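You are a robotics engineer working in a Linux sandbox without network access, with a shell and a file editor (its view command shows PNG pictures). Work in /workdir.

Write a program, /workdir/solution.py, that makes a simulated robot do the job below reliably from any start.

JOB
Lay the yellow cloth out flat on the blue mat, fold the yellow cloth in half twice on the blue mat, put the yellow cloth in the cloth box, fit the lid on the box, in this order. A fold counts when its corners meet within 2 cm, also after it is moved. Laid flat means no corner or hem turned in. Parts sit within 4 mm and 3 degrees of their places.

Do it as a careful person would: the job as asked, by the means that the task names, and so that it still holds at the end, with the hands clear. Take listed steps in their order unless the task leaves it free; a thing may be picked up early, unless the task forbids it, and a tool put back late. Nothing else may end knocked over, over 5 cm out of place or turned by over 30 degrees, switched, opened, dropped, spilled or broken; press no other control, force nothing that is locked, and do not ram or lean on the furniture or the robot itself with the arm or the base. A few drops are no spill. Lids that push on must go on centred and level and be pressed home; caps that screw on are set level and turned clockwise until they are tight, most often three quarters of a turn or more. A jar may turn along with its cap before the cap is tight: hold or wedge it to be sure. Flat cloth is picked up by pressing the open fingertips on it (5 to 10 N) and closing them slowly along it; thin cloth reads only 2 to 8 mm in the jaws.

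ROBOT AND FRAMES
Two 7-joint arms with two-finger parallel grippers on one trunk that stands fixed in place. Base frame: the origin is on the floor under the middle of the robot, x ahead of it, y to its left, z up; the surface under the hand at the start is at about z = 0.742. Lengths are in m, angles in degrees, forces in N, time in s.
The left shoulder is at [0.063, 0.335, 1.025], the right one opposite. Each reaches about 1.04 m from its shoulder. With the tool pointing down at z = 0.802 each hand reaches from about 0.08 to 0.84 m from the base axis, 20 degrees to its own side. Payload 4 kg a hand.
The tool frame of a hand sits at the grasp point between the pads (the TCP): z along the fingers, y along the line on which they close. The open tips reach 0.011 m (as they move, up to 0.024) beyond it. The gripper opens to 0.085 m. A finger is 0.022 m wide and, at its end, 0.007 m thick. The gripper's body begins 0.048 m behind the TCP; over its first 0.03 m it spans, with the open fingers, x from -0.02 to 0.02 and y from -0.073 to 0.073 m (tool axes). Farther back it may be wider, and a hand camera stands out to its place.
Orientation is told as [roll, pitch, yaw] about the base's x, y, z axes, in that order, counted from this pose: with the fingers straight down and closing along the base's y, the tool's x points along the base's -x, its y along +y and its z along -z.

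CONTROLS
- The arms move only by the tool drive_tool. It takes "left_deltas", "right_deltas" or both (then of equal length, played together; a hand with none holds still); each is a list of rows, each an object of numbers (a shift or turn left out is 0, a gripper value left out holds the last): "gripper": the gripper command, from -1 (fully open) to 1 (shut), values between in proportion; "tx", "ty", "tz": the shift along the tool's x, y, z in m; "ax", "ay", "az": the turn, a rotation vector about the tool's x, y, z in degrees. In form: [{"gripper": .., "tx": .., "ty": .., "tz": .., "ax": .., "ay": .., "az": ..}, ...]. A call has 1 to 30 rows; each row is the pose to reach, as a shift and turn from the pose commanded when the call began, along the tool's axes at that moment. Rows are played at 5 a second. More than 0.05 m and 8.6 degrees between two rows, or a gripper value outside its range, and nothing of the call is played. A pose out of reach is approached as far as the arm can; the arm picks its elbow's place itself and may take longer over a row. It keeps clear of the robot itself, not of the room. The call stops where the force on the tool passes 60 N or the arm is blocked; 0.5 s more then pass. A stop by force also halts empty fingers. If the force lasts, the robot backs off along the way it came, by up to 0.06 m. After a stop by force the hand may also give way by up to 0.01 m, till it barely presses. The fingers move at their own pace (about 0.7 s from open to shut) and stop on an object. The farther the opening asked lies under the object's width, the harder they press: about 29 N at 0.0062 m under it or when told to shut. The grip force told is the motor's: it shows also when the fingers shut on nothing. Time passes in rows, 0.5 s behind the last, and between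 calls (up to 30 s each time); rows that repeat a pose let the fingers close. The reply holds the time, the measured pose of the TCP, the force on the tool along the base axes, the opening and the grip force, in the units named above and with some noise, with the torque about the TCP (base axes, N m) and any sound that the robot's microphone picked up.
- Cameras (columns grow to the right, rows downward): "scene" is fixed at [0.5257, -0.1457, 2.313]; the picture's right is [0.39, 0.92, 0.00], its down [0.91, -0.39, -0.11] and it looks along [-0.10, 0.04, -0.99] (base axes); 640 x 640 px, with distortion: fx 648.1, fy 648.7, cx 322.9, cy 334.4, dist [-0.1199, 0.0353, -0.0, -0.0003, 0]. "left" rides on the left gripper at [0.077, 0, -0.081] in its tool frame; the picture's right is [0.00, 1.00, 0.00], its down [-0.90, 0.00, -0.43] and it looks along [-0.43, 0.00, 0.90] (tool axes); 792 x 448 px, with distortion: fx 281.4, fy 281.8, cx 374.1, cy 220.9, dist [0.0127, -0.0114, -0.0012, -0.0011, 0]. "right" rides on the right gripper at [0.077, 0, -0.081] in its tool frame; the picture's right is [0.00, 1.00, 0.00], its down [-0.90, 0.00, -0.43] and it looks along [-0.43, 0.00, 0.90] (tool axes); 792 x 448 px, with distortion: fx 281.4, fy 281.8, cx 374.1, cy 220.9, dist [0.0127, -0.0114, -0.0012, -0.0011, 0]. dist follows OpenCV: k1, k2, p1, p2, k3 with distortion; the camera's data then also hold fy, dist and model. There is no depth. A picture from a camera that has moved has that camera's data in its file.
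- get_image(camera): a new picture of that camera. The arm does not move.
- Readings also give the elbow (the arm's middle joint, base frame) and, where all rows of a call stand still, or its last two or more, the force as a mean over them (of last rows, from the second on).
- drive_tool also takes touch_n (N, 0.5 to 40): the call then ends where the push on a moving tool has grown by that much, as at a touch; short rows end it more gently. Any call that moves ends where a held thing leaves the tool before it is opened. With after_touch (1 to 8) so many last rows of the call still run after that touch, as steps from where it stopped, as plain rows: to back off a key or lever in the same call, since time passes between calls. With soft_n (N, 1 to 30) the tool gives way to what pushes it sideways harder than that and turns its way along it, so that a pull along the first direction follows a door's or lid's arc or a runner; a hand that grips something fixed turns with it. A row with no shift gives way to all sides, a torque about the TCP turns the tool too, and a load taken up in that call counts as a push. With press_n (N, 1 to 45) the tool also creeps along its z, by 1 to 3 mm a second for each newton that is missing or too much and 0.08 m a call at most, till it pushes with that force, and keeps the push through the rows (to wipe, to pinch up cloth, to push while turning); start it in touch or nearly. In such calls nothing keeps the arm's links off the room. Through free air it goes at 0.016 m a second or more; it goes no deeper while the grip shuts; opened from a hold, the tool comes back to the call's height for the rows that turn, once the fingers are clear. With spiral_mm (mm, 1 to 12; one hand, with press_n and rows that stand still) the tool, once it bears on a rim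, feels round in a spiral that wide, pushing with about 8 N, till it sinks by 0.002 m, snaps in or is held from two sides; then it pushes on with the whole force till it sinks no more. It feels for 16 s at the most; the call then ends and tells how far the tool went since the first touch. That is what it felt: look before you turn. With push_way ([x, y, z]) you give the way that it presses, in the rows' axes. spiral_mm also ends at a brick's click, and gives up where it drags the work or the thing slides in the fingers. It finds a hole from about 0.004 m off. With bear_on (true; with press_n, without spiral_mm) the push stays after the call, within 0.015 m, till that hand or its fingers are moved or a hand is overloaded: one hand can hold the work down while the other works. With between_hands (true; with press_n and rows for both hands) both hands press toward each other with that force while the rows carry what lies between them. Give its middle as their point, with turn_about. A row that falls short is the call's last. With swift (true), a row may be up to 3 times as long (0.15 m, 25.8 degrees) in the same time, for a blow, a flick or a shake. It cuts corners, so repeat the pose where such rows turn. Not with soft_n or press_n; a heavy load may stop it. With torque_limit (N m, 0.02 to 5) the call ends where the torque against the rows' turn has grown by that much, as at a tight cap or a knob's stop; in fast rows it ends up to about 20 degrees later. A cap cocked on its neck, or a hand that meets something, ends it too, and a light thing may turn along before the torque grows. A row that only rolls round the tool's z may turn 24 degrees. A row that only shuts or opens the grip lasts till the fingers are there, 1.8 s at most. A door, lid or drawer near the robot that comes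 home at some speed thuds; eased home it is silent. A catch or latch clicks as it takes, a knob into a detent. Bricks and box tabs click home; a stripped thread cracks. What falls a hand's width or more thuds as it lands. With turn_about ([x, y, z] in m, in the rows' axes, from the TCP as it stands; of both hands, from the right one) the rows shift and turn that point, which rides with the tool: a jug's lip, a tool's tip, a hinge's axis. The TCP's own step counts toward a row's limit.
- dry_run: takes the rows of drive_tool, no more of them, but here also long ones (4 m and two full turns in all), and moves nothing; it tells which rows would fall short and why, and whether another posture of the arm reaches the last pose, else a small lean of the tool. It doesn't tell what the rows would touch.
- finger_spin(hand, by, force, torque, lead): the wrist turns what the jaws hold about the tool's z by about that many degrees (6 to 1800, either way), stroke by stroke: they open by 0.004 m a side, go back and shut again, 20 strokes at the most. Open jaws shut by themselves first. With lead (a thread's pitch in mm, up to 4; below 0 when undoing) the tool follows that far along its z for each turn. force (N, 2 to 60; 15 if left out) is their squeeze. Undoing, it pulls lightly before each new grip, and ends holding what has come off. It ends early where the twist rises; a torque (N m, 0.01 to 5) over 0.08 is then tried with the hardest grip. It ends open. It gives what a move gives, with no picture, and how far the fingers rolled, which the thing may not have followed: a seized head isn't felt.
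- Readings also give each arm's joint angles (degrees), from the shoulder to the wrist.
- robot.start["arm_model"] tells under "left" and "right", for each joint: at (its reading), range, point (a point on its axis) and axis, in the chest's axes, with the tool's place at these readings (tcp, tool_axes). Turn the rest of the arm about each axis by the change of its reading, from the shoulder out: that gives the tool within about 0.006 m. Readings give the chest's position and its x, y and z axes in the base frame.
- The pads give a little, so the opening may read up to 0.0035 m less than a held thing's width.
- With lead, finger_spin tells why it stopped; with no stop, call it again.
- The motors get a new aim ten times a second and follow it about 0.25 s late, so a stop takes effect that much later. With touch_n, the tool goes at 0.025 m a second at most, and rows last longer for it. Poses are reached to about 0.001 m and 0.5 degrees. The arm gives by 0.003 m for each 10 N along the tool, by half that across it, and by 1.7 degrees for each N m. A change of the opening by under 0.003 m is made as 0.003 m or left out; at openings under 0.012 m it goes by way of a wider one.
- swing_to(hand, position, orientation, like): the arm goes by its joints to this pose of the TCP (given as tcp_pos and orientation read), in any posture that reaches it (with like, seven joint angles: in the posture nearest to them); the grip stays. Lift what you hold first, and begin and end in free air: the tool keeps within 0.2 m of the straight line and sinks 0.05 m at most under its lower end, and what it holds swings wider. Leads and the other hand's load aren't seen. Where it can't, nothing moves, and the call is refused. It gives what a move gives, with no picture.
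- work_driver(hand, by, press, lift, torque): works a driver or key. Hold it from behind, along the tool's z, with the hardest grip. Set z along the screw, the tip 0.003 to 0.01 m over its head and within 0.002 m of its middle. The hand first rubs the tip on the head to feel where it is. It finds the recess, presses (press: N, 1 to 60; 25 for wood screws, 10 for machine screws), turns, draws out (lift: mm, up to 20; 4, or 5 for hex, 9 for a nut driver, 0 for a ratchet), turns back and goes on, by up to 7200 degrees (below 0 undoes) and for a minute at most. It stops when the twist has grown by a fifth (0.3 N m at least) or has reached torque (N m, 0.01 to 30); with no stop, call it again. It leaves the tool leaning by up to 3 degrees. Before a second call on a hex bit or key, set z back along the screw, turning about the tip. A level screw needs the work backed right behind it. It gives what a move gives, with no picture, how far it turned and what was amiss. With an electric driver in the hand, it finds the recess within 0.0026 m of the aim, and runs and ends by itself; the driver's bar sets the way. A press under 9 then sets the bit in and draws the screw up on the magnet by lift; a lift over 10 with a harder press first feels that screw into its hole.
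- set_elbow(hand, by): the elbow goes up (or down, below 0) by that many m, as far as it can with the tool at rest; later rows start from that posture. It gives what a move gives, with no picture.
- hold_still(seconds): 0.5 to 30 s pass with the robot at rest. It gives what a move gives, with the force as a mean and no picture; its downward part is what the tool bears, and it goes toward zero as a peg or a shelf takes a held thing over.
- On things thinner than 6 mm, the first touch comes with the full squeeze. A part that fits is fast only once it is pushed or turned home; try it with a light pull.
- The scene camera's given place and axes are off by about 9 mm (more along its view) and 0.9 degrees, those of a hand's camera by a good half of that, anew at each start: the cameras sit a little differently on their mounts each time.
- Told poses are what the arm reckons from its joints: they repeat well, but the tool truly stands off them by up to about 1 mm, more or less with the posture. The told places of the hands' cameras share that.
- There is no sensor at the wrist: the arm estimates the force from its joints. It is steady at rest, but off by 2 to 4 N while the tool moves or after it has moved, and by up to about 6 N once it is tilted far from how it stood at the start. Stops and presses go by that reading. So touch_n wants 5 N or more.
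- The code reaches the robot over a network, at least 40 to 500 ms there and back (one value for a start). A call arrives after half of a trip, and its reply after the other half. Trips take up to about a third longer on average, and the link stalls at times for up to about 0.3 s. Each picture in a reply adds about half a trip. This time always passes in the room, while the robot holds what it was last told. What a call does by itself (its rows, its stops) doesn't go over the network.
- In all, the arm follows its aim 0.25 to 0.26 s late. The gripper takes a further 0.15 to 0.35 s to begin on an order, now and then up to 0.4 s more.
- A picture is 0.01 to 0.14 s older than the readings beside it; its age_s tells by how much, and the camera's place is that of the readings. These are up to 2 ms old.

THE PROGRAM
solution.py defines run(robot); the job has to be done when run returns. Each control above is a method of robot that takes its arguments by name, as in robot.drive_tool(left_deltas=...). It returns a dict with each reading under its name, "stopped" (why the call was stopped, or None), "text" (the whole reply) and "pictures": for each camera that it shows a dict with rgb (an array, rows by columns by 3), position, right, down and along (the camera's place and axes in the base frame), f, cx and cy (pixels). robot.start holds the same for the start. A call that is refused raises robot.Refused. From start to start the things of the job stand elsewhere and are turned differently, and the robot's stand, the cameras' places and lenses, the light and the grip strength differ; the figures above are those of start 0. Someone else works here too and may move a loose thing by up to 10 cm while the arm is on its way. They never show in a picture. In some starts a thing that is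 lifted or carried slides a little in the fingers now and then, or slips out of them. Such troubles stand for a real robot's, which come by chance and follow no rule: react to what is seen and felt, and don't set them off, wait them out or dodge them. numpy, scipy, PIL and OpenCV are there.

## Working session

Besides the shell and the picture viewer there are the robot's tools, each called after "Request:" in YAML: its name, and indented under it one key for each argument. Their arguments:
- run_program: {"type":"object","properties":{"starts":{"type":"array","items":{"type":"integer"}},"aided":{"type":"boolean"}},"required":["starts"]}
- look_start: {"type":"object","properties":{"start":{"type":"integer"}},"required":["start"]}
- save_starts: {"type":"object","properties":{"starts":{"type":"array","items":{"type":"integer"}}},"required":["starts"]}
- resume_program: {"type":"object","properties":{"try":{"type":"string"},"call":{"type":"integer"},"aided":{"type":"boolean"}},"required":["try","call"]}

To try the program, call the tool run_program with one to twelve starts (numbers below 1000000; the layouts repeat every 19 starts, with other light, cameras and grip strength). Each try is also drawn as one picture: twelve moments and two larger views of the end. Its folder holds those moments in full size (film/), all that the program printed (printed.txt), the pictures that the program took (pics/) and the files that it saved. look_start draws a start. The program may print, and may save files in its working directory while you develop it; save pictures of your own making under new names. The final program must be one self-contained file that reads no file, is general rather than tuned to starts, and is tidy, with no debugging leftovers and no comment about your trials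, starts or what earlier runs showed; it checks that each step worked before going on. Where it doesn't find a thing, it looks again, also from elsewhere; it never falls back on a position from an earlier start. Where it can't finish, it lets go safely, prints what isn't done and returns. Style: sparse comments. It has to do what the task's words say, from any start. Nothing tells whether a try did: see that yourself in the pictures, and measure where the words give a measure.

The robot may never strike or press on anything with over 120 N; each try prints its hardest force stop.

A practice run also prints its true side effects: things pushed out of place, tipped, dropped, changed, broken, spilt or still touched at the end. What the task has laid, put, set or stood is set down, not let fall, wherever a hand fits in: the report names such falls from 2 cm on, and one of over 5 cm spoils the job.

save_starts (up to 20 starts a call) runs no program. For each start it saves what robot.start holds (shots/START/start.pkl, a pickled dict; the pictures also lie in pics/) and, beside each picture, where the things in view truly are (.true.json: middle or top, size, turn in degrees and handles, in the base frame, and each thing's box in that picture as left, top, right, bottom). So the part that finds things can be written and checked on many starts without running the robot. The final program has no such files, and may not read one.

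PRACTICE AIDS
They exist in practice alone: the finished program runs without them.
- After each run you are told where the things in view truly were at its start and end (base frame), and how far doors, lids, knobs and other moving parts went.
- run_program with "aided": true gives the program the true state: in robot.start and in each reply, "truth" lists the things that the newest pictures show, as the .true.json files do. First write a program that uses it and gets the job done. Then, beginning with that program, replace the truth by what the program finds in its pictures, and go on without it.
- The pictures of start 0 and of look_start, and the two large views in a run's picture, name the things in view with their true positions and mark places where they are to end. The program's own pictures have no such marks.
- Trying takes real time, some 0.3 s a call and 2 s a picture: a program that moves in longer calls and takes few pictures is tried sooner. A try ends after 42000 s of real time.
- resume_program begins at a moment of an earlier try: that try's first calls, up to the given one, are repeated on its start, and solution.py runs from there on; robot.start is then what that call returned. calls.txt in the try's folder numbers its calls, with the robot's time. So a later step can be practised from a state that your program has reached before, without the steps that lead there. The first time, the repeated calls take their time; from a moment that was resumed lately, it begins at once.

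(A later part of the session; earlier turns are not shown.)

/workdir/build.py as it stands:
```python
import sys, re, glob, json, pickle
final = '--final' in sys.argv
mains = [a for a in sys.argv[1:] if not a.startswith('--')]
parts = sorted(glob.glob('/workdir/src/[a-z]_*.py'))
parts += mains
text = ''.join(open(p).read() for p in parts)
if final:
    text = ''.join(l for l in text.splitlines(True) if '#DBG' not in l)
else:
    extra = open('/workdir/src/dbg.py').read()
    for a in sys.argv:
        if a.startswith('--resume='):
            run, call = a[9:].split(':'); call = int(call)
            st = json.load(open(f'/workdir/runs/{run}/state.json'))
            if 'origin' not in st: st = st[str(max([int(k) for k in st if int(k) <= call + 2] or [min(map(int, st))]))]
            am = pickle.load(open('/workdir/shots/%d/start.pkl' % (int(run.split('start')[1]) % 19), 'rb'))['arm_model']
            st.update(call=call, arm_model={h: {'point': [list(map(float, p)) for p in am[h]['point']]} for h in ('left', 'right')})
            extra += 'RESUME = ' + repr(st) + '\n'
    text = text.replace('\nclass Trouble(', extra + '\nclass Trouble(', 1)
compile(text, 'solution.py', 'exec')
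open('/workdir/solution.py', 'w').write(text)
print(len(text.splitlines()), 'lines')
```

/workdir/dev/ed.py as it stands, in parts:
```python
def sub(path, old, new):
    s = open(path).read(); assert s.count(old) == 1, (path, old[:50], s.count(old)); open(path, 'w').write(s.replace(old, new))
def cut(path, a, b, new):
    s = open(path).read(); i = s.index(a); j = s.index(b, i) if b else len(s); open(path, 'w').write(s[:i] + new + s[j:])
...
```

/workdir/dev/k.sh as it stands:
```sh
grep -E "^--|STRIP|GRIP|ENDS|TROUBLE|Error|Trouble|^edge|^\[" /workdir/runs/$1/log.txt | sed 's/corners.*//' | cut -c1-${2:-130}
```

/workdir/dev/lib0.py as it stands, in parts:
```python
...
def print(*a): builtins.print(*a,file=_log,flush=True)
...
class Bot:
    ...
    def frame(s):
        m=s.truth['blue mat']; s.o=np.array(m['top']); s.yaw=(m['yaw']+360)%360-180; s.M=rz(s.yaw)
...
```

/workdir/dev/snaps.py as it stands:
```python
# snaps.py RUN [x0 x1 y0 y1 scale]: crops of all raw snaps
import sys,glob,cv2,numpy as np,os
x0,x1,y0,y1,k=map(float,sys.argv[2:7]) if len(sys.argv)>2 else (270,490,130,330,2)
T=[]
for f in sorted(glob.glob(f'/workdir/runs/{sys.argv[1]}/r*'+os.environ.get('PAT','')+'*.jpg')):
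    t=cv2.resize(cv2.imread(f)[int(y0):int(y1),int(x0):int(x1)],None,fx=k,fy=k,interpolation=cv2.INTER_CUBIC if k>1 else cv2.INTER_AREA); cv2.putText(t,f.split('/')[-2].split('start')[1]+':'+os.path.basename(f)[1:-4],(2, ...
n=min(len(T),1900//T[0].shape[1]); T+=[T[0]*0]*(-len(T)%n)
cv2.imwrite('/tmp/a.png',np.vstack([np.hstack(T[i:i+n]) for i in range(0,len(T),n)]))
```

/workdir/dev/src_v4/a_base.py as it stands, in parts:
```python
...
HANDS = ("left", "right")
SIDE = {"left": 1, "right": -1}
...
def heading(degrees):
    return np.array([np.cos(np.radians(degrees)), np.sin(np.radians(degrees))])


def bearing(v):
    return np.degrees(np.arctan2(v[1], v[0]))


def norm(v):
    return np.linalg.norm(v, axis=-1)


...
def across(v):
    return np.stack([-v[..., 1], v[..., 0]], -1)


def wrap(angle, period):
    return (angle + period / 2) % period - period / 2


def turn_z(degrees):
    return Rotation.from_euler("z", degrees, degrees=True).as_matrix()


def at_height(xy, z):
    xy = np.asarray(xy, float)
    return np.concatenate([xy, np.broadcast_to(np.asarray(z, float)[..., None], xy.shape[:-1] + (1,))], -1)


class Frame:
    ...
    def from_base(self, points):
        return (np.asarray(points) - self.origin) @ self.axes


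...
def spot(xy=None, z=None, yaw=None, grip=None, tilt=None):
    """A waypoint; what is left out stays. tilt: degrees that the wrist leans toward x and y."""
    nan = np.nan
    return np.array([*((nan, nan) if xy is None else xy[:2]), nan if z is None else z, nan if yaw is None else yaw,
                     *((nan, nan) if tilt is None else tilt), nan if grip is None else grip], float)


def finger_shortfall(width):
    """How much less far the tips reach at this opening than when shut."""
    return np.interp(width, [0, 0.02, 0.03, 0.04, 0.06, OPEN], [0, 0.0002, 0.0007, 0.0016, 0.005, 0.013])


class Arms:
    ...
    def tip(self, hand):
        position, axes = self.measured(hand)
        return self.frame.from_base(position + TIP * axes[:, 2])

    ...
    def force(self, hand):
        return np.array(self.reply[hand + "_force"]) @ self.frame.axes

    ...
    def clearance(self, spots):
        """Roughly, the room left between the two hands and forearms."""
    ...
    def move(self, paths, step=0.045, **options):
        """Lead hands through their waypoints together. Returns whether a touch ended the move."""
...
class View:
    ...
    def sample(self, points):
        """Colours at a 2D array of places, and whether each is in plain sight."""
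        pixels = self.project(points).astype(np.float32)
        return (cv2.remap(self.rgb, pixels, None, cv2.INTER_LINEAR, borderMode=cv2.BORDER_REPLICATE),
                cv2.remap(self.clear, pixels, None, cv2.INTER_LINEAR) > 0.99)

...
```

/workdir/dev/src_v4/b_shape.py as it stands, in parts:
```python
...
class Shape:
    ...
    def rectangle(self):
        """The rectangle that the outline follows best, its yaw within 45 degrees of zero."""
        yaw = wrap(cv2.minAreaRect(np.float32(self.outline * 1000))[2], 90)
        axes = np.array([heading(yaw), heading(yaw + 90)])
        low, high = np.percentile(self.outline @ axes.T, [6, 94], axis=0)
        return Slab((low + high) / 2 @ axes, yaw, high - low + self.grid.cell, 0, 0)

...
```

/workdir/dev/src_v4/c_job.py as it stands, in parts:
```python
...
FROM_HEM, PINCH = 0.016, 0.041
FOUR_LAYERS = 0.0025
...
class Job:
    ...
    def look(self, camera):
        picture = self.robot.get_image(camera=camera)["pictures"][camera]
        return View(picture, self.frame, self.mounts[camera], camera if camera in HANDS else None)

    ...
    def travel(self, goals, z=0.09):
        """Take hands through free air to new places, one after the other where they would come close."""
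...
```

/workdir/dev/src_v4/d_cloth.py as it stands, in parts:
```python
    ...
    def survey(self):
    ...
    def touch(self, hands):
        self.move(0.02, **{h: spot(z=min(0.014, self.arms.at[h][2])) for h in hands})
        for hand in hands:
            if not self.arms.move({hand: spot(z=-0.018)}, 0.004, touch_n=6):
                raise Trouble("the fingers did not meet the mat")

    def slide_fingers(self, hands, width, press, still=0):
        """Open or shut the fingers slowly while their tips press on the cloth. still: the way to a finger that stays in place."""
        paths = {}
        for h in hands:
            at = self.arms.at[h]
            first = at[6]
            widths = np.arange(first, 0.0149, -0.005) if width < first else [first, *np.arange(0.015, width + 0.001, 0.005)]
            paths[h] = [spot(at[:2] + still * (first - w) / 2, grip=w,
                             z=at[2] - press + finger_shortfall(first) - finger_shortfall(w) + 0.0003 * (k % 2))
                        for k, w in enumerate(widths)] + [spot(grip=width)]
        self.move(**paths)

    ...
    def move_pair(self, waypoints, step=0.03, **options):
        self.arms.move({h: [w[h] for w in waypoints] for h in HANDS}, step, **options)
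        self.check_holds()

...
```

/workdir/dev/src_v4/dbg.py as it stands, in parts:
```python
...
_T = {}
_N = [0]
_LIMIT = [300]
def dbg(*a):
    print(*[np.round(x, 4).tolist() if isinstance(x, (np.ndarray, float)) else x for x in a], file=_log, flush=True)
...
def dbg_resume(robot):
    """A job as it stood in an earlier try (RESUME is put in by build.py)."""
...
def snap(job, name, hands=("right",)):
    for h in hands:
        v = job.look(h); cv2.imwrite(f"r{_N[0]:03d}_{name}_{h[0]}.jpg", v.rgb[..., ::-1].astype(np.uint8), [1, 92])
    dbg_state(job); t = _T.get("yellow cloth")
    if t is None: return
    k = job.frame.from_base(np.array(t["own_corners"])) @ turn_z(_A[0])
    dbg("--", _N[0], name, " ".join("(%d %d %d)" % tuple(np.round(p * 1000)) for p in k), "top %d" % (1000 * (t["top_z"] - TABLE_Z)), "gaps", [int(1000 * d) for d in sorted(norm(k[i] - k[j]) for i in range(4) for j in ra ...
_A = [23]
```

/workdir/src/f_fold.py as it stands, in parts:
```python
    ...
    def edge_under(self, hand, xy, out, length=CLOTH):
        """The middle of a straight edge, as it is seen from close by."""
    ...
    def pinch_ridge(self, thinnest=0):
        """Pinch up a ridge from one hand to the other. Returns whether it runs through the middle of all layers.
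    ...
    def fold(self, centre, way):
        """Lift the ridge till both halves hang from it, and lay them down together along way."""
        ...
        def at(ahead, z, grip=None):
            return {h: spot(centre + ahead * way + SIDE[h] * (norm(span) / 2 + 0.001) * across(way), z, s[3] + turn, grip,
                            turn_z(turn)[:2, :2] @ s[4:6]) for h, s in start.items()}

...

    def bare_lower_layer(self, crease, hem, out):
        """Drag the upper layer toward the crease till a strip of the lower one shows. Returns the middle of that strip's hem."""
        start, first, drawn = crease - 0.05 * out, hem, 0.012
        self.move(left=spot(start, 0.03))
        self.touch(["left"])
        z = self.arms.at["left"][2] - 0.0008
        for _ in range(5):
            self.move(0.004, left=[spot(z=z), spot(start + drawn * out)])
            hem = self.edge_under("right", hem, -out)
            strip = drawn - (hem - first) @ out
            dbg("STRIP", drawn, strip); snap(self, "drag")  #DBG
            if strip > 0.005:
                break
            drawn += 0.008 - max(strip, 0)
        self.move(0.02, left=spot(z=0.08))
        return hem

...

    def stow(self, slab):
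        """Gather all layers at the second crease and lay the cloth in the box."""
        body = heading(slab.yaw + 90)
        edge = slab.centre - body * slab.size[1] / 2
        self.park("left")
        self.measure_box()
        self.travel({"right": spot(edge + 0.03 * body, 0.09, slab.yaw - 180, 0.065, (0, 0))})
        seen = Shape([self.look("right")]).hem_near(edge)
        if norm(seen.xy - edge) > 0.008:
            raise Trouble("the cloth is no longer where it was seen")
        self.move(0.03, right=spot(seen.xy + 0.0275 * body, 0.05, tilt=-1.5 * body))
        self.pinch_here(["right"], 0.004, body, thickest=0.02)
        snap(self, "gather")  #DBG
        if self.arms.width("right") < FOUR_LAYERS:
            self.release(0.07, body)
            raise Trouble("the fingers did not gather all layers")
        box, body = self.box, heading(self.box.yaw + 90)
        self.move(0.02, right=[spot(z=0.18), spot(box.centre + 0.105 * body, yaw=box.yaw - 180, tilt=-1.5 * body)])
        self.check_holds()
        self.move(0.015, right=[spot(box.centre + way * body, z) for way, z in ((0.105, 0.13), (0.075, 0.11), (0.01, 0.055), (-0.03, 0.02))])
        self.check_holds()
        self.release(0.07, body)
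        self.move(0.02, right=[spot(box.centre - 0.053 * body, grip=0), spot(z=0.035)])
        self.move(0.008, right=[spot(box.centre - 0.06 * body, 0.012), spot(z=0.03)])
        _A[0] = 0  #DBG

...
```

```bash
cd /workdir; bash dev/k.sh 042_start12; grep TRUE runs/042_start12/log.txt | cut -c1-200; python3 dev/snaps.py 042_start12 0 792 170 400 1
```

```text
[128] survey cover 0.511 rect 0.181x0.359 yaw 32 misfit 0.007 
edge right [0.0013, 0.1795, -0.1796]
edge right [-0.0101, 0.1762, -0.1779]
STRIP 0.012 0.0029
-- 136 drag (-89 -114 1) (-90 -112 1) (-95 238 4) (-88 242 1) top 10 gaps [2, 7]
edge right [-0.0059, 0.1761, -0.1752]
STRIP 0.0171 0.0031
-- 139 drag (-85 -113 1) (-86 -110 1) (-93 235 4) (-88 239 1) top 8 gaps [2, 7]
edge right [-0.0056, 0.1756, -0.174]
STRIP 0.022 0.0034
-- 142 drag (-80 -113 1) (-81 -110 1) (-91 233 4) (-85 236 1) top 8 gaps [2, 7]
edge right [-0.0059, 0.1754, -0.1732]
STRIP 0.0266 0.0031
-- 145 drag (-74 -114 1) (-75 -111 1) (-89 230 4) (-83 234 1) top 8 gaps [2, 7]
edge right [-0.0054, 0.1751, -0.1731]
STRIP 0.0315 0.0036
-- 148 drag (-69 -114 1) (-70 -112 1) (-86 229 4) (-81 233 1) top 8 gaps [2, 7]
edge left [0.0005, 0.1823, -0.1789]
-- 153 bare (-69 -114 1) (-70 -112 1) (-84 228 4) (-81 233 1) top 10 gaps [2, 6]
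GRIP 0 l:2.5/31 r:1.9/30
-- 159 pinch (-59 -112 1) (-65 -101 1) (-77 219 3) (-69 229 1) top 33 gaps [12, 13]
ENDS [[0.166, 0.17], [0.17, 0.171]]
TROUBLE uneven
[169] survey cover 0.470 rect 0.182x0.340 yaw 34 misfit 0.010 
  TRUE cloth [[-0.016, -0.145, 0.001], [-0.021, -0.15, 0.001], [-0.212, 0.153, 0.003], [-0.202, 0.159, 0.001]] open 0.51 top 0.016 gaps [7, 11]
  TRUE cloth [[0.01, -0.129, 0.001], [0.005, -0.125, 0.001], [-0.181, 0.15, 0.003], [-0.179, 0.159, 0.001]] open 0.48 top 0.014 gaps [6, 9]
```

```bash
cd /workdir && cat > dev/x18.py <<'E'

def run(robot):
    job = dbg_resume(robot); arms = job.arms; _LIMIT[0] = _N[0] + 150
    try:
        slab = job.survey().rectangle(); _A[0] = slab.yaw
        out = heading(slab.yaw); hem = slab.centre - out * slab.size[0] / 2
        job.travel({"right": spot(hem - 0.01 * out, 0.08, slab.yaw, PINCH, (0, 0))})
        hem = job.edge_under("right", hem, -out)
        for name, d in (("mat", -0.016), ("one", -0.007), ("two", 0.024)):
            job.move(0.02, right=[spot(z=0.02), spot(hem + d * out)])
            res = []
            for z in (-0.001, -0.002, -0.003, -0.005, -0.008):
                job.move(0.004, right=spot(z=z + (0.002 if name != "mat" else 0)))
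                res.append("%.1f/%.1f" % (arms.tip("right")[2] * 1000, arms.force("right")[2]))
            dbg("GRIP", name, res)
    except Exception:
        dbg(_tb.format_exc()); print(_tb.format_exc()[-60:])
E
python3 build.py dev/x18.py --resume=040_start12:125
```

```text
1511 lines
```

Request:
resume_program:
  try: "040_start12"
  call: 125
  aided: true

```text
start 12: the program ran to its end; ended at 261 s after 23 calls; force stops 0; side effects: viewport cloth is still touched; picture: runs/043_start12/film.png
truly, at the start (base frame, m): yellow cloth middle [0.636, 0.013, 0.762], its own corners [[0.592, 0.039, 0.743], [0.527, -0.019, 0.751], [0.628, -0.054, 0.743], [0.736, 0.151, 0.743]], 27% lying open; blue mat top [0.575, 0.044, 0.742], turned 178.0 degrees; cloth box top [0.514, -0.298, 0.746], turned -92.0 degrees; box lid middle [0.633, 0.344, 0.761], turned 72.0 degrees; cloth box middle [0.514, -0.298, 0.764], turned -92.0 degrees
truly, at the end (base frame, m): yellow cloth middle [0.533, 0.095, 0.744], its own corners [[0.552, -0.099, 0.743], [0.546, -0.103, 0.743], [0.369, 0.208, 0.745], [0.379, 0.213, 0.743]], 51% lying open; blue mat top [0.575, 0.044, 0.742], turned 178.0 degrees; cloth box top [0.514, -0.298, 0.746], turned -92.0 degrees; box lid middle [0.513, 0.473, 0.761], turned 87.0 degrees; cloth box middle [0.514, -0.298, 0.764], turned -92.0 degrees
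```

```bash
cd /workdir; bash dev/k.sh 043_start12
```

```text
[128] survey cover 0.511 rect 0.181x0.359 yaw 32 misfit 0.007 
edge right [0.0013, 0.1798, -0.1794]
GRIP mat ['-0.5/0.9', '-1.5/-0.2', '-2.4/0.6', '-3.5/3.4', '-3.7/8.1']
GRIP one ['1.4/-0.4', '0.3/-0.3', '-0.8/-0.3', '-2.3/2.5', '-2.5/6.1']
GRIP two ['1.4/0.6', '0.5/0.6', '-0.6/0.6', '-1.5/2.8', '-1.8/7.9']
```

```bash
cd /workdir && cat dev/ed.py && python3 - <<'E'
import sys; sys.path.insert(0,'dev')
from ed import *
s=open(F).read()
a=s.index("    def bare_lower_layer"); b=s.index("    def stow(")
s=s[:a]+'''    def hems_under(self, xy, inward):
        """How far inward of xy the outline lies, and how wide a strip of the lower layer shows beside it."""
        offsets = np.arange(-0.02, 0.03, 0.0005)
        places = xy + np.linspace(-0.06, 0.06, 120)[:, None, None] * across(inward) + offsets[:, None] * inward
        rgb = self.look("right").sample(at_height(places, 0.001))[0]
        cv2.imwrite(f"h{_N[0]:03d}.png", rgb[..., ::-1].transpose(1, 0, 2))  #DBG
        red = rgb[..., 0].reshape(12, 10, -1).mean(1)
        red /= np.percentile(red, 85)
        edges = offsets[np.argmax(red > 0.6, 1)]
        shadow = cv2.morphologyEx(red, cv2.MORPH_BLACKHAT, np.ones((1, 9))) * (abs(offsets - edges[:, None] - 0.009) < 0.0075)
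        strips = np.where(shadow.max(1) > 0.035, offsets[shadow.argmax(1)] - edges, 0)
        dbg("STRIP", np.round(edges * 1000).astype(int), np.round(strips * 1000, 1), np.round(shadow.max(1) * 100).astype(int))  #DBG
        return np.median(edges), np.median(strips)

    def bare_lower_layer(self, crease, hem, out):
        """Pin the crease with one finger and draw the upper layer toward it with the other, till a strip of the lower one shows."""
        self.move(left=spot(crease - 0.052 * out, 0.03))
        self.touch(["left"])
        start, width = self.arms.at["left"], 0.07
        strip = -0.004
        while strip < 0.007 and width > 0.035:
            widths = np.linspace(width, width - max(0.008 - strip, 0.0032), 2)
            width = widths[-1]
            self.move(left=[spot(start[:2] + (0.07 - w) / 2 * out, start[2] - 0.002 + finger_shortfall(0.07) - finger_shortfall(w), grip=w) for w in widths])
            edge, strip = self.hems_under(hem, out)
            snap(self, "drag")  #DBG
        self.move(0.02, left=spot(z=0.08))

    def fold_again(self, slab):
        """Fold across the first crease. At the open edge the fingertips lean so that they bear on both layers."""
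        out = heading(slab.yaw)
        crease, hem = (slab.centre + side * out * slab.size[0] / 2 for side in (1, -1))
        self.travel({"left": spot(crease - 0.05 * out, 0.08, slab.yaw + 90, 0.07, (0, 0)),
                     "right": spot(hem, 0.08, slab.yaw, PINCH, (0, 0))})
        hem = self.edge_under("right", hem, -out)
        self.move(right=spot(hem + 0.008 * out, 0.03, tilt=-14 * out))
        self.bare_lower_layer(hem + slab.size[0] * out, hem, out)
        self.move(left=spot(crease - FROM_HEM * out, yaw=slab.yaw + 180, grip=PINCH, tilt=4 * out))
        crease = self.edge_under("left", crease, out)
        edge, strip = self.hems_under(hem, out)
        lean = np.degrees(np.arctan2(0.00105, max(strip, 0.004)))
        self.move(0.025, left=spot(crease - FROM_HEM * out, 0.025), right=spot(hem + (edge + 0.009) * out, 0.016, tilt=-lean * out))
        snap(self, "bare", HANDS)  #DBG
        if self.pinch_ridge(FOUR_LAYERS):
            self.fold(slab.centre - 0.05 * across(out), -across(out))

'''+s[b:]
open(F,'w').write(s)
E
grep -n "finger_shortfall" src/*.py
```

```text
def sub(path, old, new):
    s = open(path).read(); assert s.count(old) == 1, (path, old[:50], s.count(old)); open(path, 'w').write(s.replace(old, new))
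def cut(path, a, b, new):
    s = open(path).read(); i = s.index(a); j = s.index(b, i) if b else len(s); open(path, 'w').write(s[:i] + new + s[j:])
A, B, C, D, E, F, G, Z = ('/workdir/src/' + n + '.py' for n in 'a_base b_shape c_job d_cloth e_spread f_fold g_lid z_run'.split())
src/a_base.py:101:def finger_shortfall(width):
src/d_cloth.py:73:                             z=at[2] - press + finger_shortfall(first) - finger_shortfall(w) + 0.0003 * (k % 2))
src/f_fold.py:96:            self.move(left=[spot(start[:2] + (0.07 - w) / 2 * out, start[2] - 0.002 + finger_shortfall(0.07) - finger_shortfall(w), grip=w) for w in widths])
```

```bash
cd /workdir && python3 - <<'E'
import sys; sys.path.insert(0,'dev')
from ed import *
cut(F,"        self.move(left=spot(crease - 0.052 * out, 0.03))","        self.move(0.02, left=spot(z=0.08))",'''        self.move(left=spot(crease - 0.038 * out, 0.03))
        self.touch(["left"])
        start = self.arms.at["left"]
        strip = -0.002
        while strip < 0.0065 and self.arms.at["left"][6] > 0.022:
            widths = self.arms.at["left"][6] - np.arange(0, 0.0098 - strip, 0.0032)
            self.move(left=[spot(start[:2] + (start[6] - w) / 2 * out, start[2] - 0.002 + finger_shortfall(start[6]) - finger_shortfall(w), grip=w)
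                            for w in widths] + [spot()])
            edge, strip = self.hems_under(hem, out)
            snap(self, "drag")  #DBG
''')
sub(F,"spot(crease - 0.05 * out, 0.08, slab.yaw + 90, 0.07, (0, 0))","spot(crease - 0.038 * out, 0.08, slab.yaw + 90, 0.05, (0, 0))")
E
python3 build.py dev/x17.py --resume=040_start12:125
```

```text
1520 lines
```

Request:
resume_program:
  try: "040_start12"
  call: 125
  aided: true

```text
start 12: the program ran to its end; ended at 294 s after 38 calls; force stops 0; side effects: none; picture: runs/044_start12/film.png
truly, at the start (base frame, m): yellow cloth middle [0.636, 0.013, 0.762], its own corners [[0.592, 0.039, 0.743], [0.527, -0.019, 0.751], [0.628, -0.054, 0.743], [0.736, 0.151, 0.743]], 27% lying open; blue mat top [0.575, 0.044, 0.742], turned 178.0 degrees; cloth box top [0.514, -0.298, 0.746], turned -92.0 degrees; box lid middle [0.633, 0.344, 0.761], turned 72.0 degrees; cloth box middle [0.514, -0.298, 0.764], turned -92.0 degrees
truly, at the end (base frame, m): yellow cloth middle [0.538, 0.096, 0.745], its own corners [[0.54, -0.087, 0.743], [0.533, -0.077, 0.744], [0.387, 0.183, 0.745], [0.387, 0.199, 0.743]], 47% lying open; blue mat top [0.575, 0.044, 0.742], turned 178.0 degrees; cloth box top [0.514, -0.298, 0.746], turned -92.0 degrees; box lid middle [0.513, 0.473, 0.761], turned 87.0 degrees; cloth box middle [0.514, -0.298, 0.764], turned -92.0 degrees
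[ WARN:0@60.470] global loadsave.cpp:1063 imwrite_ Unsupported depth image for selected encoder is fallbacked to CV_8U.
```

```bash
cd /workdir; bash dev/k.sh 044_start12 200; grep TRUE runs/044_start12/log.txt | cut -c1-200; python3 dev/snaps.py 044_start12 0 792 170 400 1
```

```text
[128] survey cover 0.511 rect 0.181x0.359 yaw 32 misfit 0.007 
edge right [0.0014, 0.1798, -0.1795]
STRIP [10, 10, 10, 10, 10, 11, 15, 18, 12, 10, 10, 10] [0.0, 0.0, 0.0, 0.0, 0.0, 0.0, 0.0, 0.0, 0.0, 0.0, 0.0, 0.0] [1, 1, 1, 1, 2, 2, 2, 0, 1, 1, 2, 0]
-- 137 drag (-90 -115 1) (-93 -112 1) (-95 237 4) (-88 242 1) top 12 gaps [4, 8]
STRIP [10, 10, 10, 10, 10, 10, 10, 10, 9, 9, 9, 9] [6.5, 6.5, 7.5, 8.0, 9.0, 10.0, 11.5, 0.0, 14.5, 9.0, 8.0, 7.0] [22, 23, 14, 14, 12, 11, 17, 0, 5, 16, 25, 20]
-- 140 drag (-90 -115 1) (-90 -108 1) (-93 233 4) (-88 242 1) top 17 gaps [7, 10]
edge left [0.0017, 0.1776, -0.1818]
STRIP [10, 10, 10, 10, 10, 10, 9, 9, 10, 9, 9, 9] [6.0, 6.0, 7.0, 7.5, 8.5, 9.5, 11.0, 0.0, 11.5, 8.5, 7.5, 6.5] [21, 13, 25, 10, 17, 8, 12, 0, 6, 16, 24, 22]
-- 147 bare (-90 -115 1) (-90 -108 1) (-93 233 4) (-88 242 1) top 16 gaps [7, 10]
GRIP 0 l:1.5/31 r:1.9/31
-- 153 pinch (-95 -100 1) (-96 -88 2) (-96 211 3) (-88 225 1) top 29 gaps [12, 17]
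ENDS [[0.169, 0.167], [0.165, 0.161]]
TROUBLE uneven
[163] survey cover 0.452 rect 0.179x0.327 yaw 32 misfit 0.008 
  TRUE cloth [[-0.016, -0.145, 0.001], [-0.021, -0.15, 0.001], [-0.212, 0.153, 0.003], [-0.202, 0.159, 0.001]] open 0.51 top 0.016 gaps [7, 11]
  TRUE cloth [[-0.028, -0.134, 0.001], [-0.036, -0.124, 0.002], [-0.193, 0.129, 0.003], [-0.194, 0.145, 0.001]] open 0.47 top 0.026 gaps [12, 16]
```

View /tmp/a.png

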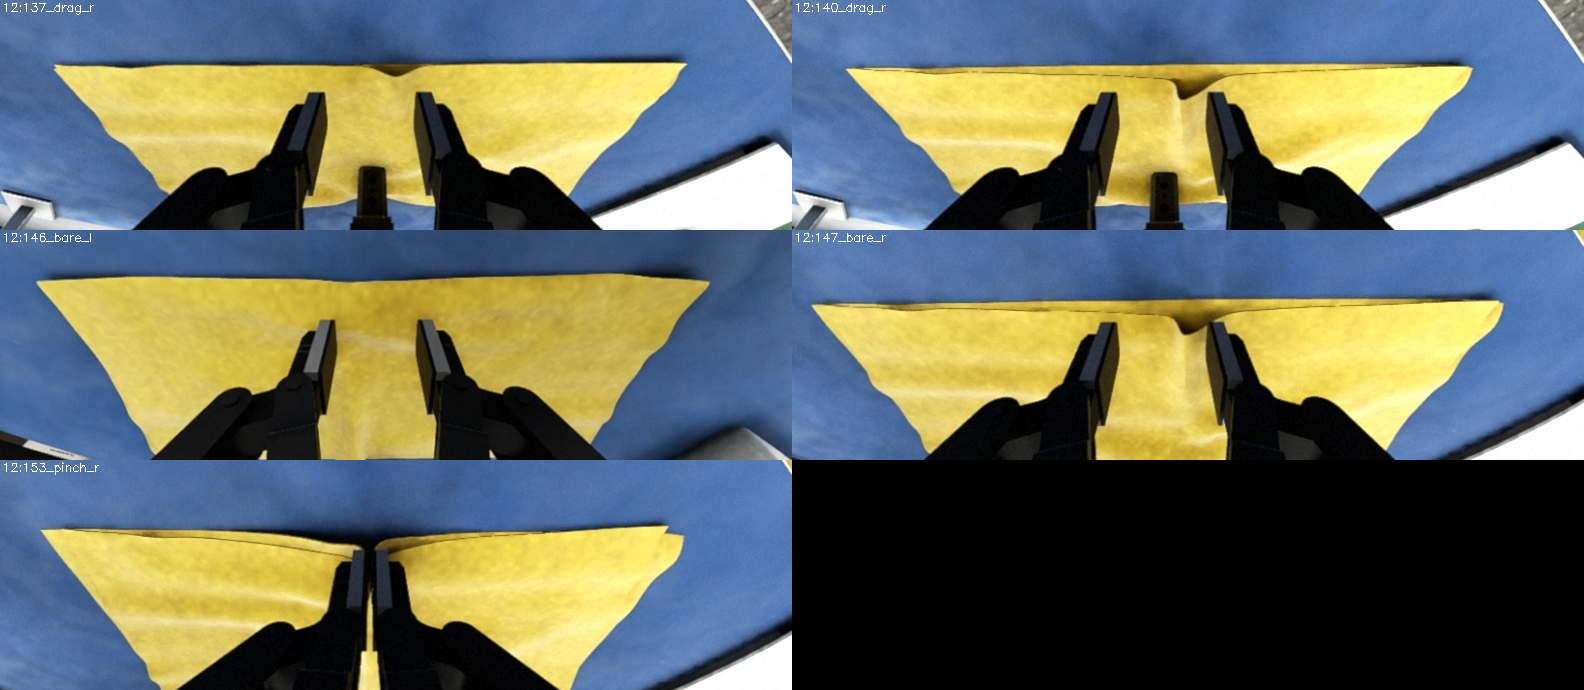

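```bash
cd /workdir && python3 - <<'E'
import sys; sys.path.insert(0,'dev')
from ed import *
cut(F,"    def bare_lower_layer","    def stow(",'''    def draw_back(self, crease, out, stroke):
        """Each hand pins the crease with one finger and draws the upper layer toward it with the other."""
        self.travel({h: spot(crease - 0.04 * out + 0.12 * SIDE[h] * across(out), 0.06, bearing(out) + 90 * SIDE[h], 0.05, (0, 0)) for h in HANDS})
        self.touch(HANDS)
        self.slide_fingers(HANDS, 0.05 - stroke, 0.002, out)

    def fold_again(self, slab):
        """Fold across the first crease. At the open edge the fingertips lean so that they bear on both layers."""
        out = heading(slab.yaw)
        crease, hem = (slab.centre + side * out * slab.size[0] / 2 for side in (1, -1))
        for stroke in (0.015, 0.005, 0.005, 0.005):
            self.draw_back(crease, out, stroke)
            self.travel({"left": spot(crease - FROM_HEM * out, 0.08, slab.yaw + 180, PINCH, 4 * out),
                         "right": spot(hem + 0.015 * out, 0.04, slab.yaw, PINCH, -14 * out)})
            edge, strip = self.hems_under(hem, out)
            snap(self, "drag")  #DBG
            if strip > 0.0045:
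                break
        hem, crease = self.edge_under("right", hem + edge * out, -out), self.edge_under("left", crease, out)
        lean = np.degrees(np.arctan2(0.00105, max(strip, 0.004)))
        self.move(0.025, left=spot(crease - FROM_HEM * out, 0.025), right=spot(hem + 0.009 * out, 0.016, tilt=-lean * out))
        snap(self, "bare", HANDS)  #DBG
        if self.pinch_ridge():
            self.fold(slab.centre - 0.05 * across(out), -across(out))

''')
sub(D,"np.arange(first, 0.0149, -0.005) if","np.arange(first, max(width, 0.015) - 0.0001, -0.005) if")
sub(F,'rgb[..., ::-1].transpose(1, 0, 2))','rgb[..., ::-1].transpose(1, 0, 2).astype(np.uint8))')
E
python3 build.py dev/x17.py --resume=040_start12:125
```

```text
1513 lines
```

Request:
resume_program:
  try: "040_start12"
  call: 125
  aided: true

```text
start 12: the program ran to its end; ended at 386 s after 70 calls; force stops 0; side effects: none; picture: runs/045_start12/film.png
truly, at the start (base frame, m): yellow cloth middle [0.636, 0.013, 0.762], its own corners [[0.592, 0.039, 0.743], [0.527, -0.019, 0.751], [0.628, -0.054, 0.743], [0.736, 0.151, 0.743]], 27% lying open; blue mat top [0.575, 0.044, 0.742], turned 178.0 degrees; cloth box top [0.514, -0.298, 0.746], turned -92.0 degrees; box lid middle [0.633, 0.344, 0.761], turned 72.0 degrees; cloth box middle [0.514, -0.298, 0.764], turned -92.0 degrees
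truly, at the end (base frame, m): yellow cloth middle [0.51, -0.302, 0.751], its own corners [[0.43, -0.213, 0.747], [0.448, -0.224, 0.747], [0.432, -0.21, 0.751], [0.435, -0.213, 0.747]], 24% lying open; blue mat top [0.575, 0.044, 0.742], turned 178.0 degrees; cloth box top [0.514, -0.298, 0.746], turned -92.0 degrees; box lid middle [0.513, 0.473, 0.761], turned 87.0 degrees; cloth box middle [0.514, -0.298, 0.764], turned -92.0 degrees; flanged steel tube middle [0.567, 0.696, 0.77], turned -92.0 degrees; short steel stub middle [0.487, 0.694, 0.758], turned -92.0 degrees; small copper blank middle [0.67, 0.674, 0.77], turned -2.0 degrees; flanged steel tube middle [0.5, 0.769, 0.77], turned -92.0 degrees; bronze bellows middle [0.58, 0.771, 0.777], turned -92.0 degrees; small copper blank middle [0.672, 0.717, 0.77], turned -2.0 degrees; large steel blank middle [0.674, 0.761, 0.777], turned -2.0 degrees
```

```bash
cd /workdir; bash dev/k.sh 045_start12 200; grep TRUE runs/045_start12/log.txt | cut -c1-200; python3 dev/snaps.py 045_start12 0 792 170 400 1
```

```text
[128] survey cover 0.511 rect 0.181x0.359 yaw 32 misfit 0.007 
STRIP [15, 15, 15, 15, 15, 14, 14, 14, 14, 14, 14, 14] [0.0, 0.0, 0.0, 0.0, 0.0, 0.0, 0.0, 0.0, 0.0, 0.0, 0.0, 0.0] [1, 1, 1, 1, 1, 0, 1, 1, 2, 1, 1, 1]
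-- 136 drag (-82 -115 1) (-81 -116 1) (-85 240 3) (-82 241 1) top 10 gaps [1, 4]
STRIP [16, 16, 16, 16, 16, 15, 15, 15, 15, 15, 15, 14] [2.5, 2.5, 3.5, 3.0, 3.5, 4.0, 4.0, 4.5, 5.5, 5.5, 5.5, 7.0] [14, 8, 5, 16, 16, 18, 20, 6, 11, 21, 12, 24]
-- 144 drag (-80 -115 1) (-79 -114 2) (-73 242 5) (-82 240 1) top 13 gaps [1, 10]
STRIP [19, 19, 19, 18, 18, 18, 17, 17, 17, 17, 16, 16] [3.5, 0.0, 0.0, 0.0, 0.0, 5.0, 5.5, 6.0, 6.5, 6.5, 7.5, 8.0] [20, 2, 3, 3, 2, 9, 21, 18, 14, 9, 24, 13]
-- 152 drag (-76 -115 1) (-75 -115 2) (-70 242 5) (-83 239 1) top 15 gaps [1, 13]
edge right [0.0005, 0.1776, -0.1809]
edge left [0.0134, 0.1853, -0.182]
-- 157 bare (-76 -115 1) (-75 -115 2) (-70 242 5) (-83 239 1) top 15 gaps [1, 13]
GRIP 0 l:2.8/31 r:2.5/31
-- 163 pinch (-81 -97 1) (-81 -94 2) (-73 227 5) (-83 224 1) top 36 gaps [3, 11]
ENDS [[0.166, 0.175], [0.165, 0.159]]
-- 167 hang (-94 163 23) (-96 148 32) (-89 181 25) (-92 165 23) top 202 gaps [2, 16, 17, 18, 19, 34]
[172] survey cover 0.254 rect 0.180x0.184 yaw 33 misfit 0.008 
GRIP 0 r:5.9/19
-- 183 gather (-91 99 1) (-100 79 2) (-93 93 5) (-91 98 2) top 50 gaps [1, 6, 7, 16, 22, 22]
[194] boxed cover 0.240 rect 0.180x0.176 yaw 0 misfit 0.013 
-- 195 boxed (-132 -265 5) (-114 -275 5) (-130 -262 9) (-127 -264 5) top 27 gaps [4, 5, 5, 17, 21, 21]
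  TRUE cloth [[-0.016, -0.145, 0.001], [-0.021, -0.15, 0.001], [-0.212, 0.153, 0.003], [-0.202, 0.159, 0.001]] open 0.51 top 0.016 gaps [7, 11]
  TRUE cloth [[-0.132, 0.039, 0.001], [-0.127, 0.014, 0.002], [-0.133, 0.04, 0.005], [-0.134, 0.039, 0.001]] open 0.27 top 0.020 gaps [1, 4, 4, 25, 25, 26]
  TRUE cloth box [-0.0445, -0.3458, 0.022] yaw 0.6 tilt 0
  TRUE cloth box [-0.0445, -0.3458, 0.022] yaw 0.6 tilt 0
  TRUE cloth [[-0.132, -0.265, 0.005], [-0.114, -0.275, 0.005], [-0.13, -0.262, 0.009], [-0.127, -0.264, 0.005]] open 0.24 top 0.027 gaps [4, 5, 5, 17, 21, 21]
```

View /tmp/a.png

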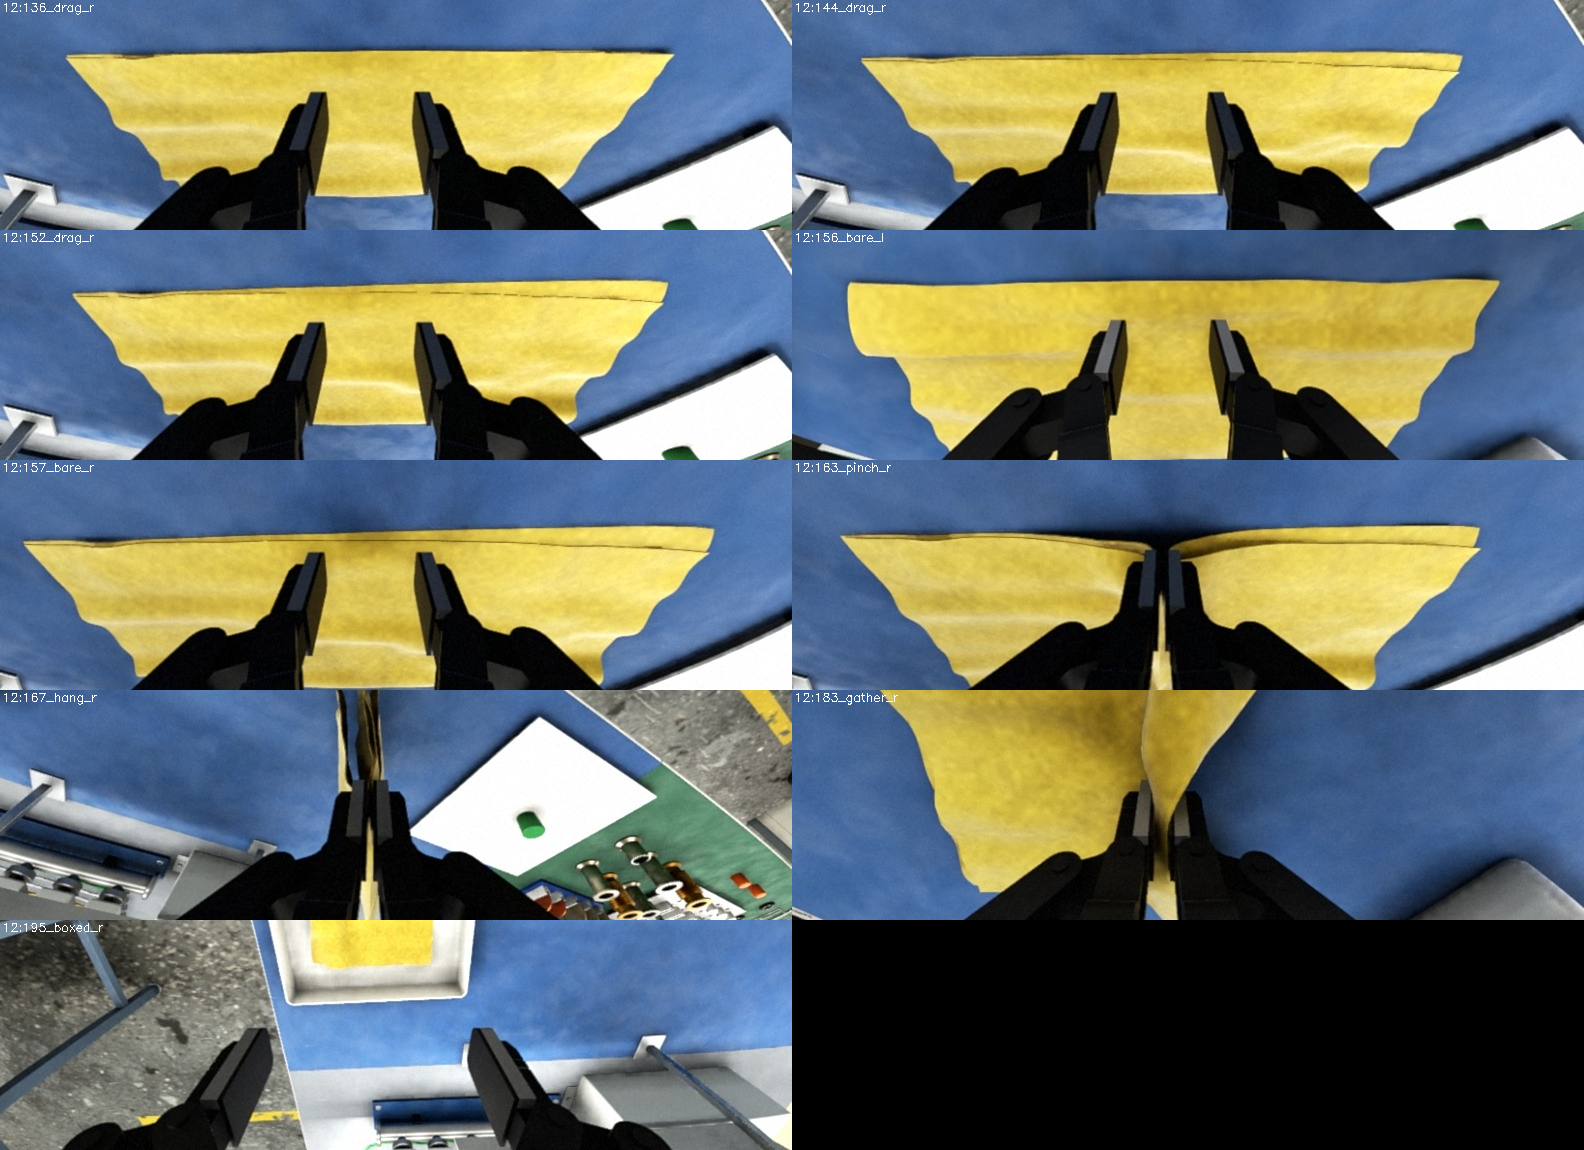

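```bash
cd /workdir && sed -n '158,168p' runs/045_start12/calls.txt | cut -c1-140; grep -E "^ +#(16[0-9]|170)" runs/045_start12/log.txt | cut -c1-170; cat > dev/x19.py <<'E'

def tr(job, name):
    t = _T["yellow cloth"]; k = job.frame.from_base(np.array(t["own_corners"])) @ turn_z(_A[0])
    dbg("--", _N[0], name, " ".join("(%d %d %d)" % tuple(np.round(p * 1000)) for p in k), "gap", int(1000 * max(norm(k[i] - k[j]) for i in range(4) for j in range(i))))

def run(robot):
    job = self = dbg_resume(robot); arms = job.arms; _LIMIT[0] = _N[0] + 150
    try:
        _A[0] = 32; out = heading(32); way = -across(out)
        start = dict(arms.at)
        span = start["left"][:2] - start["right"][:2]; centre = start["right"][:2] + span / 2 + 0.05 * way
        turn = wrap(bearing(across(way)) - bearing(span), 360)
        def at(ahead, z, grip=None):
            return {h: spot(centre + ahead * way + SIDE[h] * (norm(span) / 2 + 0.001) * across(way), z, s[3] + turn, grip,
                            turn_z(turn)[:2, :2] @ s[4:6]) for h, s in start.items()}
        self.move_pair([{h: spot(z=0.185) for h in HANDS}, at(PATH[0][0], 0.185)], 0.02)
        snap(self, "hang")
        for p in PATH:
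            dbg("clear", arms.clearance({h: np.where(np.isnan(s), 0, s) for h, s in at(*p).items()}))
            self.move_pair([at(*p)], 0.015); tr(job, str(p))
        self.held = {}
        ends = [at(p[0] + 0.012, 0.012, 0.03), at(p[0] + 0.027, 0.012, 0.06), at(p[0] + 0.05, 0.012), at(p[0] + 0.05, 0.07)]
        self.move(0.01, **{h: [end[h] for end in ends] for h in HANDS}); tr(job, "free")
        job.survey()
    except Exception:
        dbg(_tb.format_exc()); print(_tb.format_exc()[-60:])
PATH = [(-0.2, 0.168), (-0.16, 0.156), (-0.12, 0.145), (-0.09, 0.135), (-0.06, 0.122), (-0.02, 0.09), (0.02, 0.05), (0.065, 0.011)]
E
python3 build.py dev/x19.py --resume=045_start12:163
```

```text
158 303.8 s drive_tool
159 305.8 s drive_tool
160 307.7 s drive_tool
161 311.7 s drive_tool
162 313.1 s drive_tool
163 313.3 s get_image
164 313.7 s get_image
165 314.1 s get_image
166 318.0 s drive_tool
167 318.2 s get_image
168 323.6 s drive_tool
    #160 t=307.7 r [-0.0983, 0.0149, -0.0011] err 0.0169 yaw 32 F [-0.9, 0.9, 0.6] w 0.0412 0.0 q [26, 53, -33, 92, 50, 39, 125] stopped in row 6 (right hand): the force 
    #161 t=311.7 l [0.0328, 0.0962, 0.0013] err 0.0021 yaw 212 F [-1.0, -0.5, 4.3] w 0.0028 30.4 q [14, 56, -7, 71, 3, 56, -49] 
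    #161 t=311.7 r [-0.098, 0.0153, 0.0006] err 0.0020 yaw 32 F [1.3, 1.2, 2.7] w 0.0025 30.5 q [26, 52, -33, 92, 50, 39, 124] 
    #162 t=313.1 l [0.0315, 0.0971, 0.0152] err 0.0006 yaw 212 F [-1.4, -1.2, 0.2] w 0.0028 31.1 q [14, 54, -7, 71, 3, 58, -49] 
    #162 t=313.1 r [-0.0991, 0.0149, 0.0149] err 0.0007 yaw 32 F [0.0, 1.2, -1.3] w 0.0025 30.7 q [25, 51, -34, 92, 48, 41, 126] 
    #166 t=318.0 l [-0.0342, 0.1831, 0.1855] err 0.0005 yaw 212 F [0.4, -2.0, 0.0] w 0.0028 30.7 q [6, 33, -7, 80, 1, 71, -41] 
    #166 t=318.0 r [-0.1672, 0.1007, 0.1848] err 0.0005 yaw 31 F [0.7, 1.3, -0.8] w 0.0025 31.2 q [35, 42, -43, 74, 38, 67, 128] 
    #168 t=323.6 l [0.0843, -0.0086, 0.0117] err 0.0011 yaw 212 F [-0.0, 0.4, 3.0] w 0.0028 31.0 q [23, 66, -6, 44, 2, 72, -55] 
    #168 t=323.6 r [-0.0488, -0.091, 0.0109] err 0.0010 yaw 31 F [-0.4, 1.3, 0.6] w 0.0025 31.1 q [10, 50, -36, 99, 50, 36, 135] 
    #169 t=326.9 l [0.1111, -0.0503, 0.0691] err 0.0009 yaw 212 F [0.6, -1.6, 1.2] w 0.0601 0.0 q [26, 69, -5, 26, 2, 84, -57] 
    #169 t=326.9 r [-0.0223, -0.1334, 0.0698] err 0.0010 yaw 31 F [-0.1, -0.0, -0.5] w 0.0605 0.0 q [0, 45, -43, 97, 45, 43, 146] 
    #170 t=334.3 l [-0.09, 0.1908, 0.3303] err 0.0005 yaw 0 F [0.6, -3.0, 0.1] w 0.0828 0.2 q [-23, 27, -58, 74, 22, 90, 151] 
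    #170 t=334.3 r [-0.0908, -0.1095, 0.3297] err 0.0010 yaw -0 F [-0.7, 1.1, -0.8] w 0.0853 0.1 q [10, 32, -46, 62, 22, 94, 128] 
1529 lines
```

Request:
resume_program:
  try: "045_start12"
  call: 163
  aided: true

```text
start 12: the program ran to its end; ended at 342 s after 14 calls; force stops 0; side effects: none; picture: runs/046_start12/film.png
truly, at the start (base frame, m): yellow cloth middle [0.636, 0.013, 0.762], its own corners [[0.592, 0.039, 0.743], [0.527, -0.019, 0.751], [0.628, -0.054, 0.743], [0.736, 0.151, 0.743]], 27% lying open; blue mat top [0.575, 0.044, 0.742], turned 178.0 degrees; cloth box top [0.514, -0.298, 0.746], turned -92.0 degrees; box lid middle [0.633, 0.344, 0.761], turned 72.0 degrees; cloth box middle [0.514, -0.298, 0.764], turned -92.0 degrees
truly, at the end (base frame, m): yellow cloth middle [0.569, 0.063, 0.745], its own corners [[0.455, 0.099, 0.743], [0.456, 0.079, 0.743], [0.453, 0.102, 0.748], [0.452, 0.1, 0.743]], 26% lying open; blue mat top [0.575, 0.044, 0.742], turned 178.0 degrees; cloth box top [0.514, -0.298, 0.746], turned -92.0 degrees; box lid middle [0.513, 0.473, 0.761], turned 87.0 degrees; cloth box middle [0.514, -0.298, 0.764], turned -92.0 degrees
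```

```bash
cd /workdir; bash dev/k.sh 046_start12 200; grep -E "TRUE|clear" runs/046_start12/log.txt | cut -c1-200
```

```text
-- 165 hang (-84 206 23) (-85 194 32) (-79 224 26) (-82 207 24) top 202 gaps [1, 14, 15, 18, 18, 31]
-- 166 (-0.2, 0.168) (-84 217 5) (-87 199 15) (-80 232 8) (-82 218 6) gap 34
-- 167 (-0.16, 0.156) (-83 203 1) (-82 168 2) (-81 211 2) (-84 206 1) gap 43
-- 168 (-0.12, 0.145) (-82 186 1) (-85 161 2) (-83 192 2) (-84 187 1) gap 30
-- 169 (-0.09, 0.135) (-83 169 1) (-90 146 2) (-83 174 4) (-85 170 1) gap 29
-- 170 (-0.06, 0.122) (-83 152 1) (-90 131 2) (-83 156 5) (-85 153 1) gap 26
-- 171 (-0.02, 0.09) (-83 148 1) (-91 129 1) (-82 152 5) (-85 149 1) gap 24
-- 172 (0.02, 0.05) (-83 135 1) (-90 117 1) (-83 138 6) (-85 137 1) gap 22
-- 173 (0.065, 0.011) (-78 108 1) (-86 89 1) (-77 112 5) (-79 110 1) gap 24
-- 174 free (-77 105 1) (-86 87 1) (-78 109 6) (-80 107 1) gap 23
[177] survey cover 0.253 rect 0.179x0.184 yaw 33 misfit 0.009 
clear 0.0475
clear 0.0499
clear 0.0499
clear 0.0499
clear 0.0499
clear 0.0499
clear 0.0499
clear 0.0499
  TRUE cloth [[-0.121, 0.048, 0.001], [-0.119, 0.028, 0.001], [-0.124, 0.051, 0.006], [-0.124, 0.049, 0.001]] open 0.26 top 0.018 gaps [3, 5, 6, 20, 21, 23]
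```

```bash
cd /workdir && cat > dev/x19.py <<'E'

def tr(job, name):
    t = _T["yellow cloth"]; k = job.frame.from_base(np.array(t["own_corners"])) @ turn_z(_A[0])
    dbg("--", _N[0], name, " ".join("(%d %d %d)" % tuple(np.round(p * 1000)) for p in k), "gap", int(1000 * max(norm(k[i] - k[j]) for i in range(4) for j in range(i))))

def run(robot):
    job = self = dbg_resume(robot); arms = job.arms; _LIMIT[0] = _N[0] + 150
    try:
        _A[0] = 32; out = heading(32); way = SIGN * across(out)
        start = dict(arms.at)
        def at(ahead, z, lean=0, grip=None):
            return {h: spot(s[:2] + (ahead + 0.05) * way + SIDE[h] * 0.001 * out, z, s[3], grip,
                            s[4:6] + lean * way * LEAN[h]) for h, s in start.items()}
        self.move_pair([{h: spot(z=0.185) for h in HANDS}, at(PATH[0][0], 0.185)], 0.02)
        snap(self, "hang")
        for p in PATH:
            self.move_pair([at(*p)], 0.015); tr(job, str(p))
        self.held = {}
        ends = [at(p[0] + 0.012, p[1], p[2], 0.03), at(p[0] + 0.027, 0.012, 0, 0.06), at(p[0] + 0.05, 0.012), at(p[0] + 0.05, 0.07)]
        self.move(0.01, **{h: [end[h] for end in ends] for h in HANDS}); tr(job, "free")
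        job.survey()
    except Exception:
        dbg(_tb.format_exc()); print(_tb.format_exc()[-60:])
E
cat > /tmp/p.py <<'E'
SIGN = 1; LEAN = dict(left=0, right=0)
PATH = [(-0.17, 0.168, 0), (-0.13, 0.156, 0), (-0.09, 0.145, 0), (-0.03, 0.122, 0), (0.01, 0.09, 0), (0.05, 0.05, 0), (0.095, 0.011, 0)]
E
python3 build.py dev/x19.py /tmp/p.py --resume=045_start12:163
```

```text
1527 lines
```

Request:
resume_program:
  try: "045_start12"
  call: 163
  aided: true

```text
start 12: the program ran to its end; ended at 340 s after 13 calls; force stops 0; side effects: none; picture: runs/047_start12/film.png
truly, at the start (base frame, m): yellow cloth middle [0.636, 0.013, 0.762], its own corners [[0.592, 0.039, 0.743], [0.527, -0.019, 0.751], [0.628, -0.054, 0.743], [0.736, 0.151, 0.743]], 27% lying open; blue mat top [0.575, 0.044, 0.742], turned 178.0 degrees; cloth box top [0.514, -0.298, 0.746], turned -92.0 degrees; box lid middle [0.633, 0.344, 0.761], turned 72.0 degrees; cloth box middle [0.514, -0.298, 0.764], turned -92.0 degrees
truly, at the end (base frame, m): yellow cloth middle [0.505, 0.171, 0.745], its own corners [[0.472, 0.053, 0.743], [0.473, 0.055, 0.744], [0.466, 0.064, 0.743], [0.473, 0.058, 0.743]], 26% lying open; blue mat top [0.575, 0.044, 0.742], turned 178.0 degrees; cloth box top [0.514, -0.298, 0.746], turned -92.0 degrees; box lid middle [0.513, 0.473, 0.761], turned 87.0 degrees; cloth box middle [0.514, -0.298, 0.764], turned -92.0 degrees
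```

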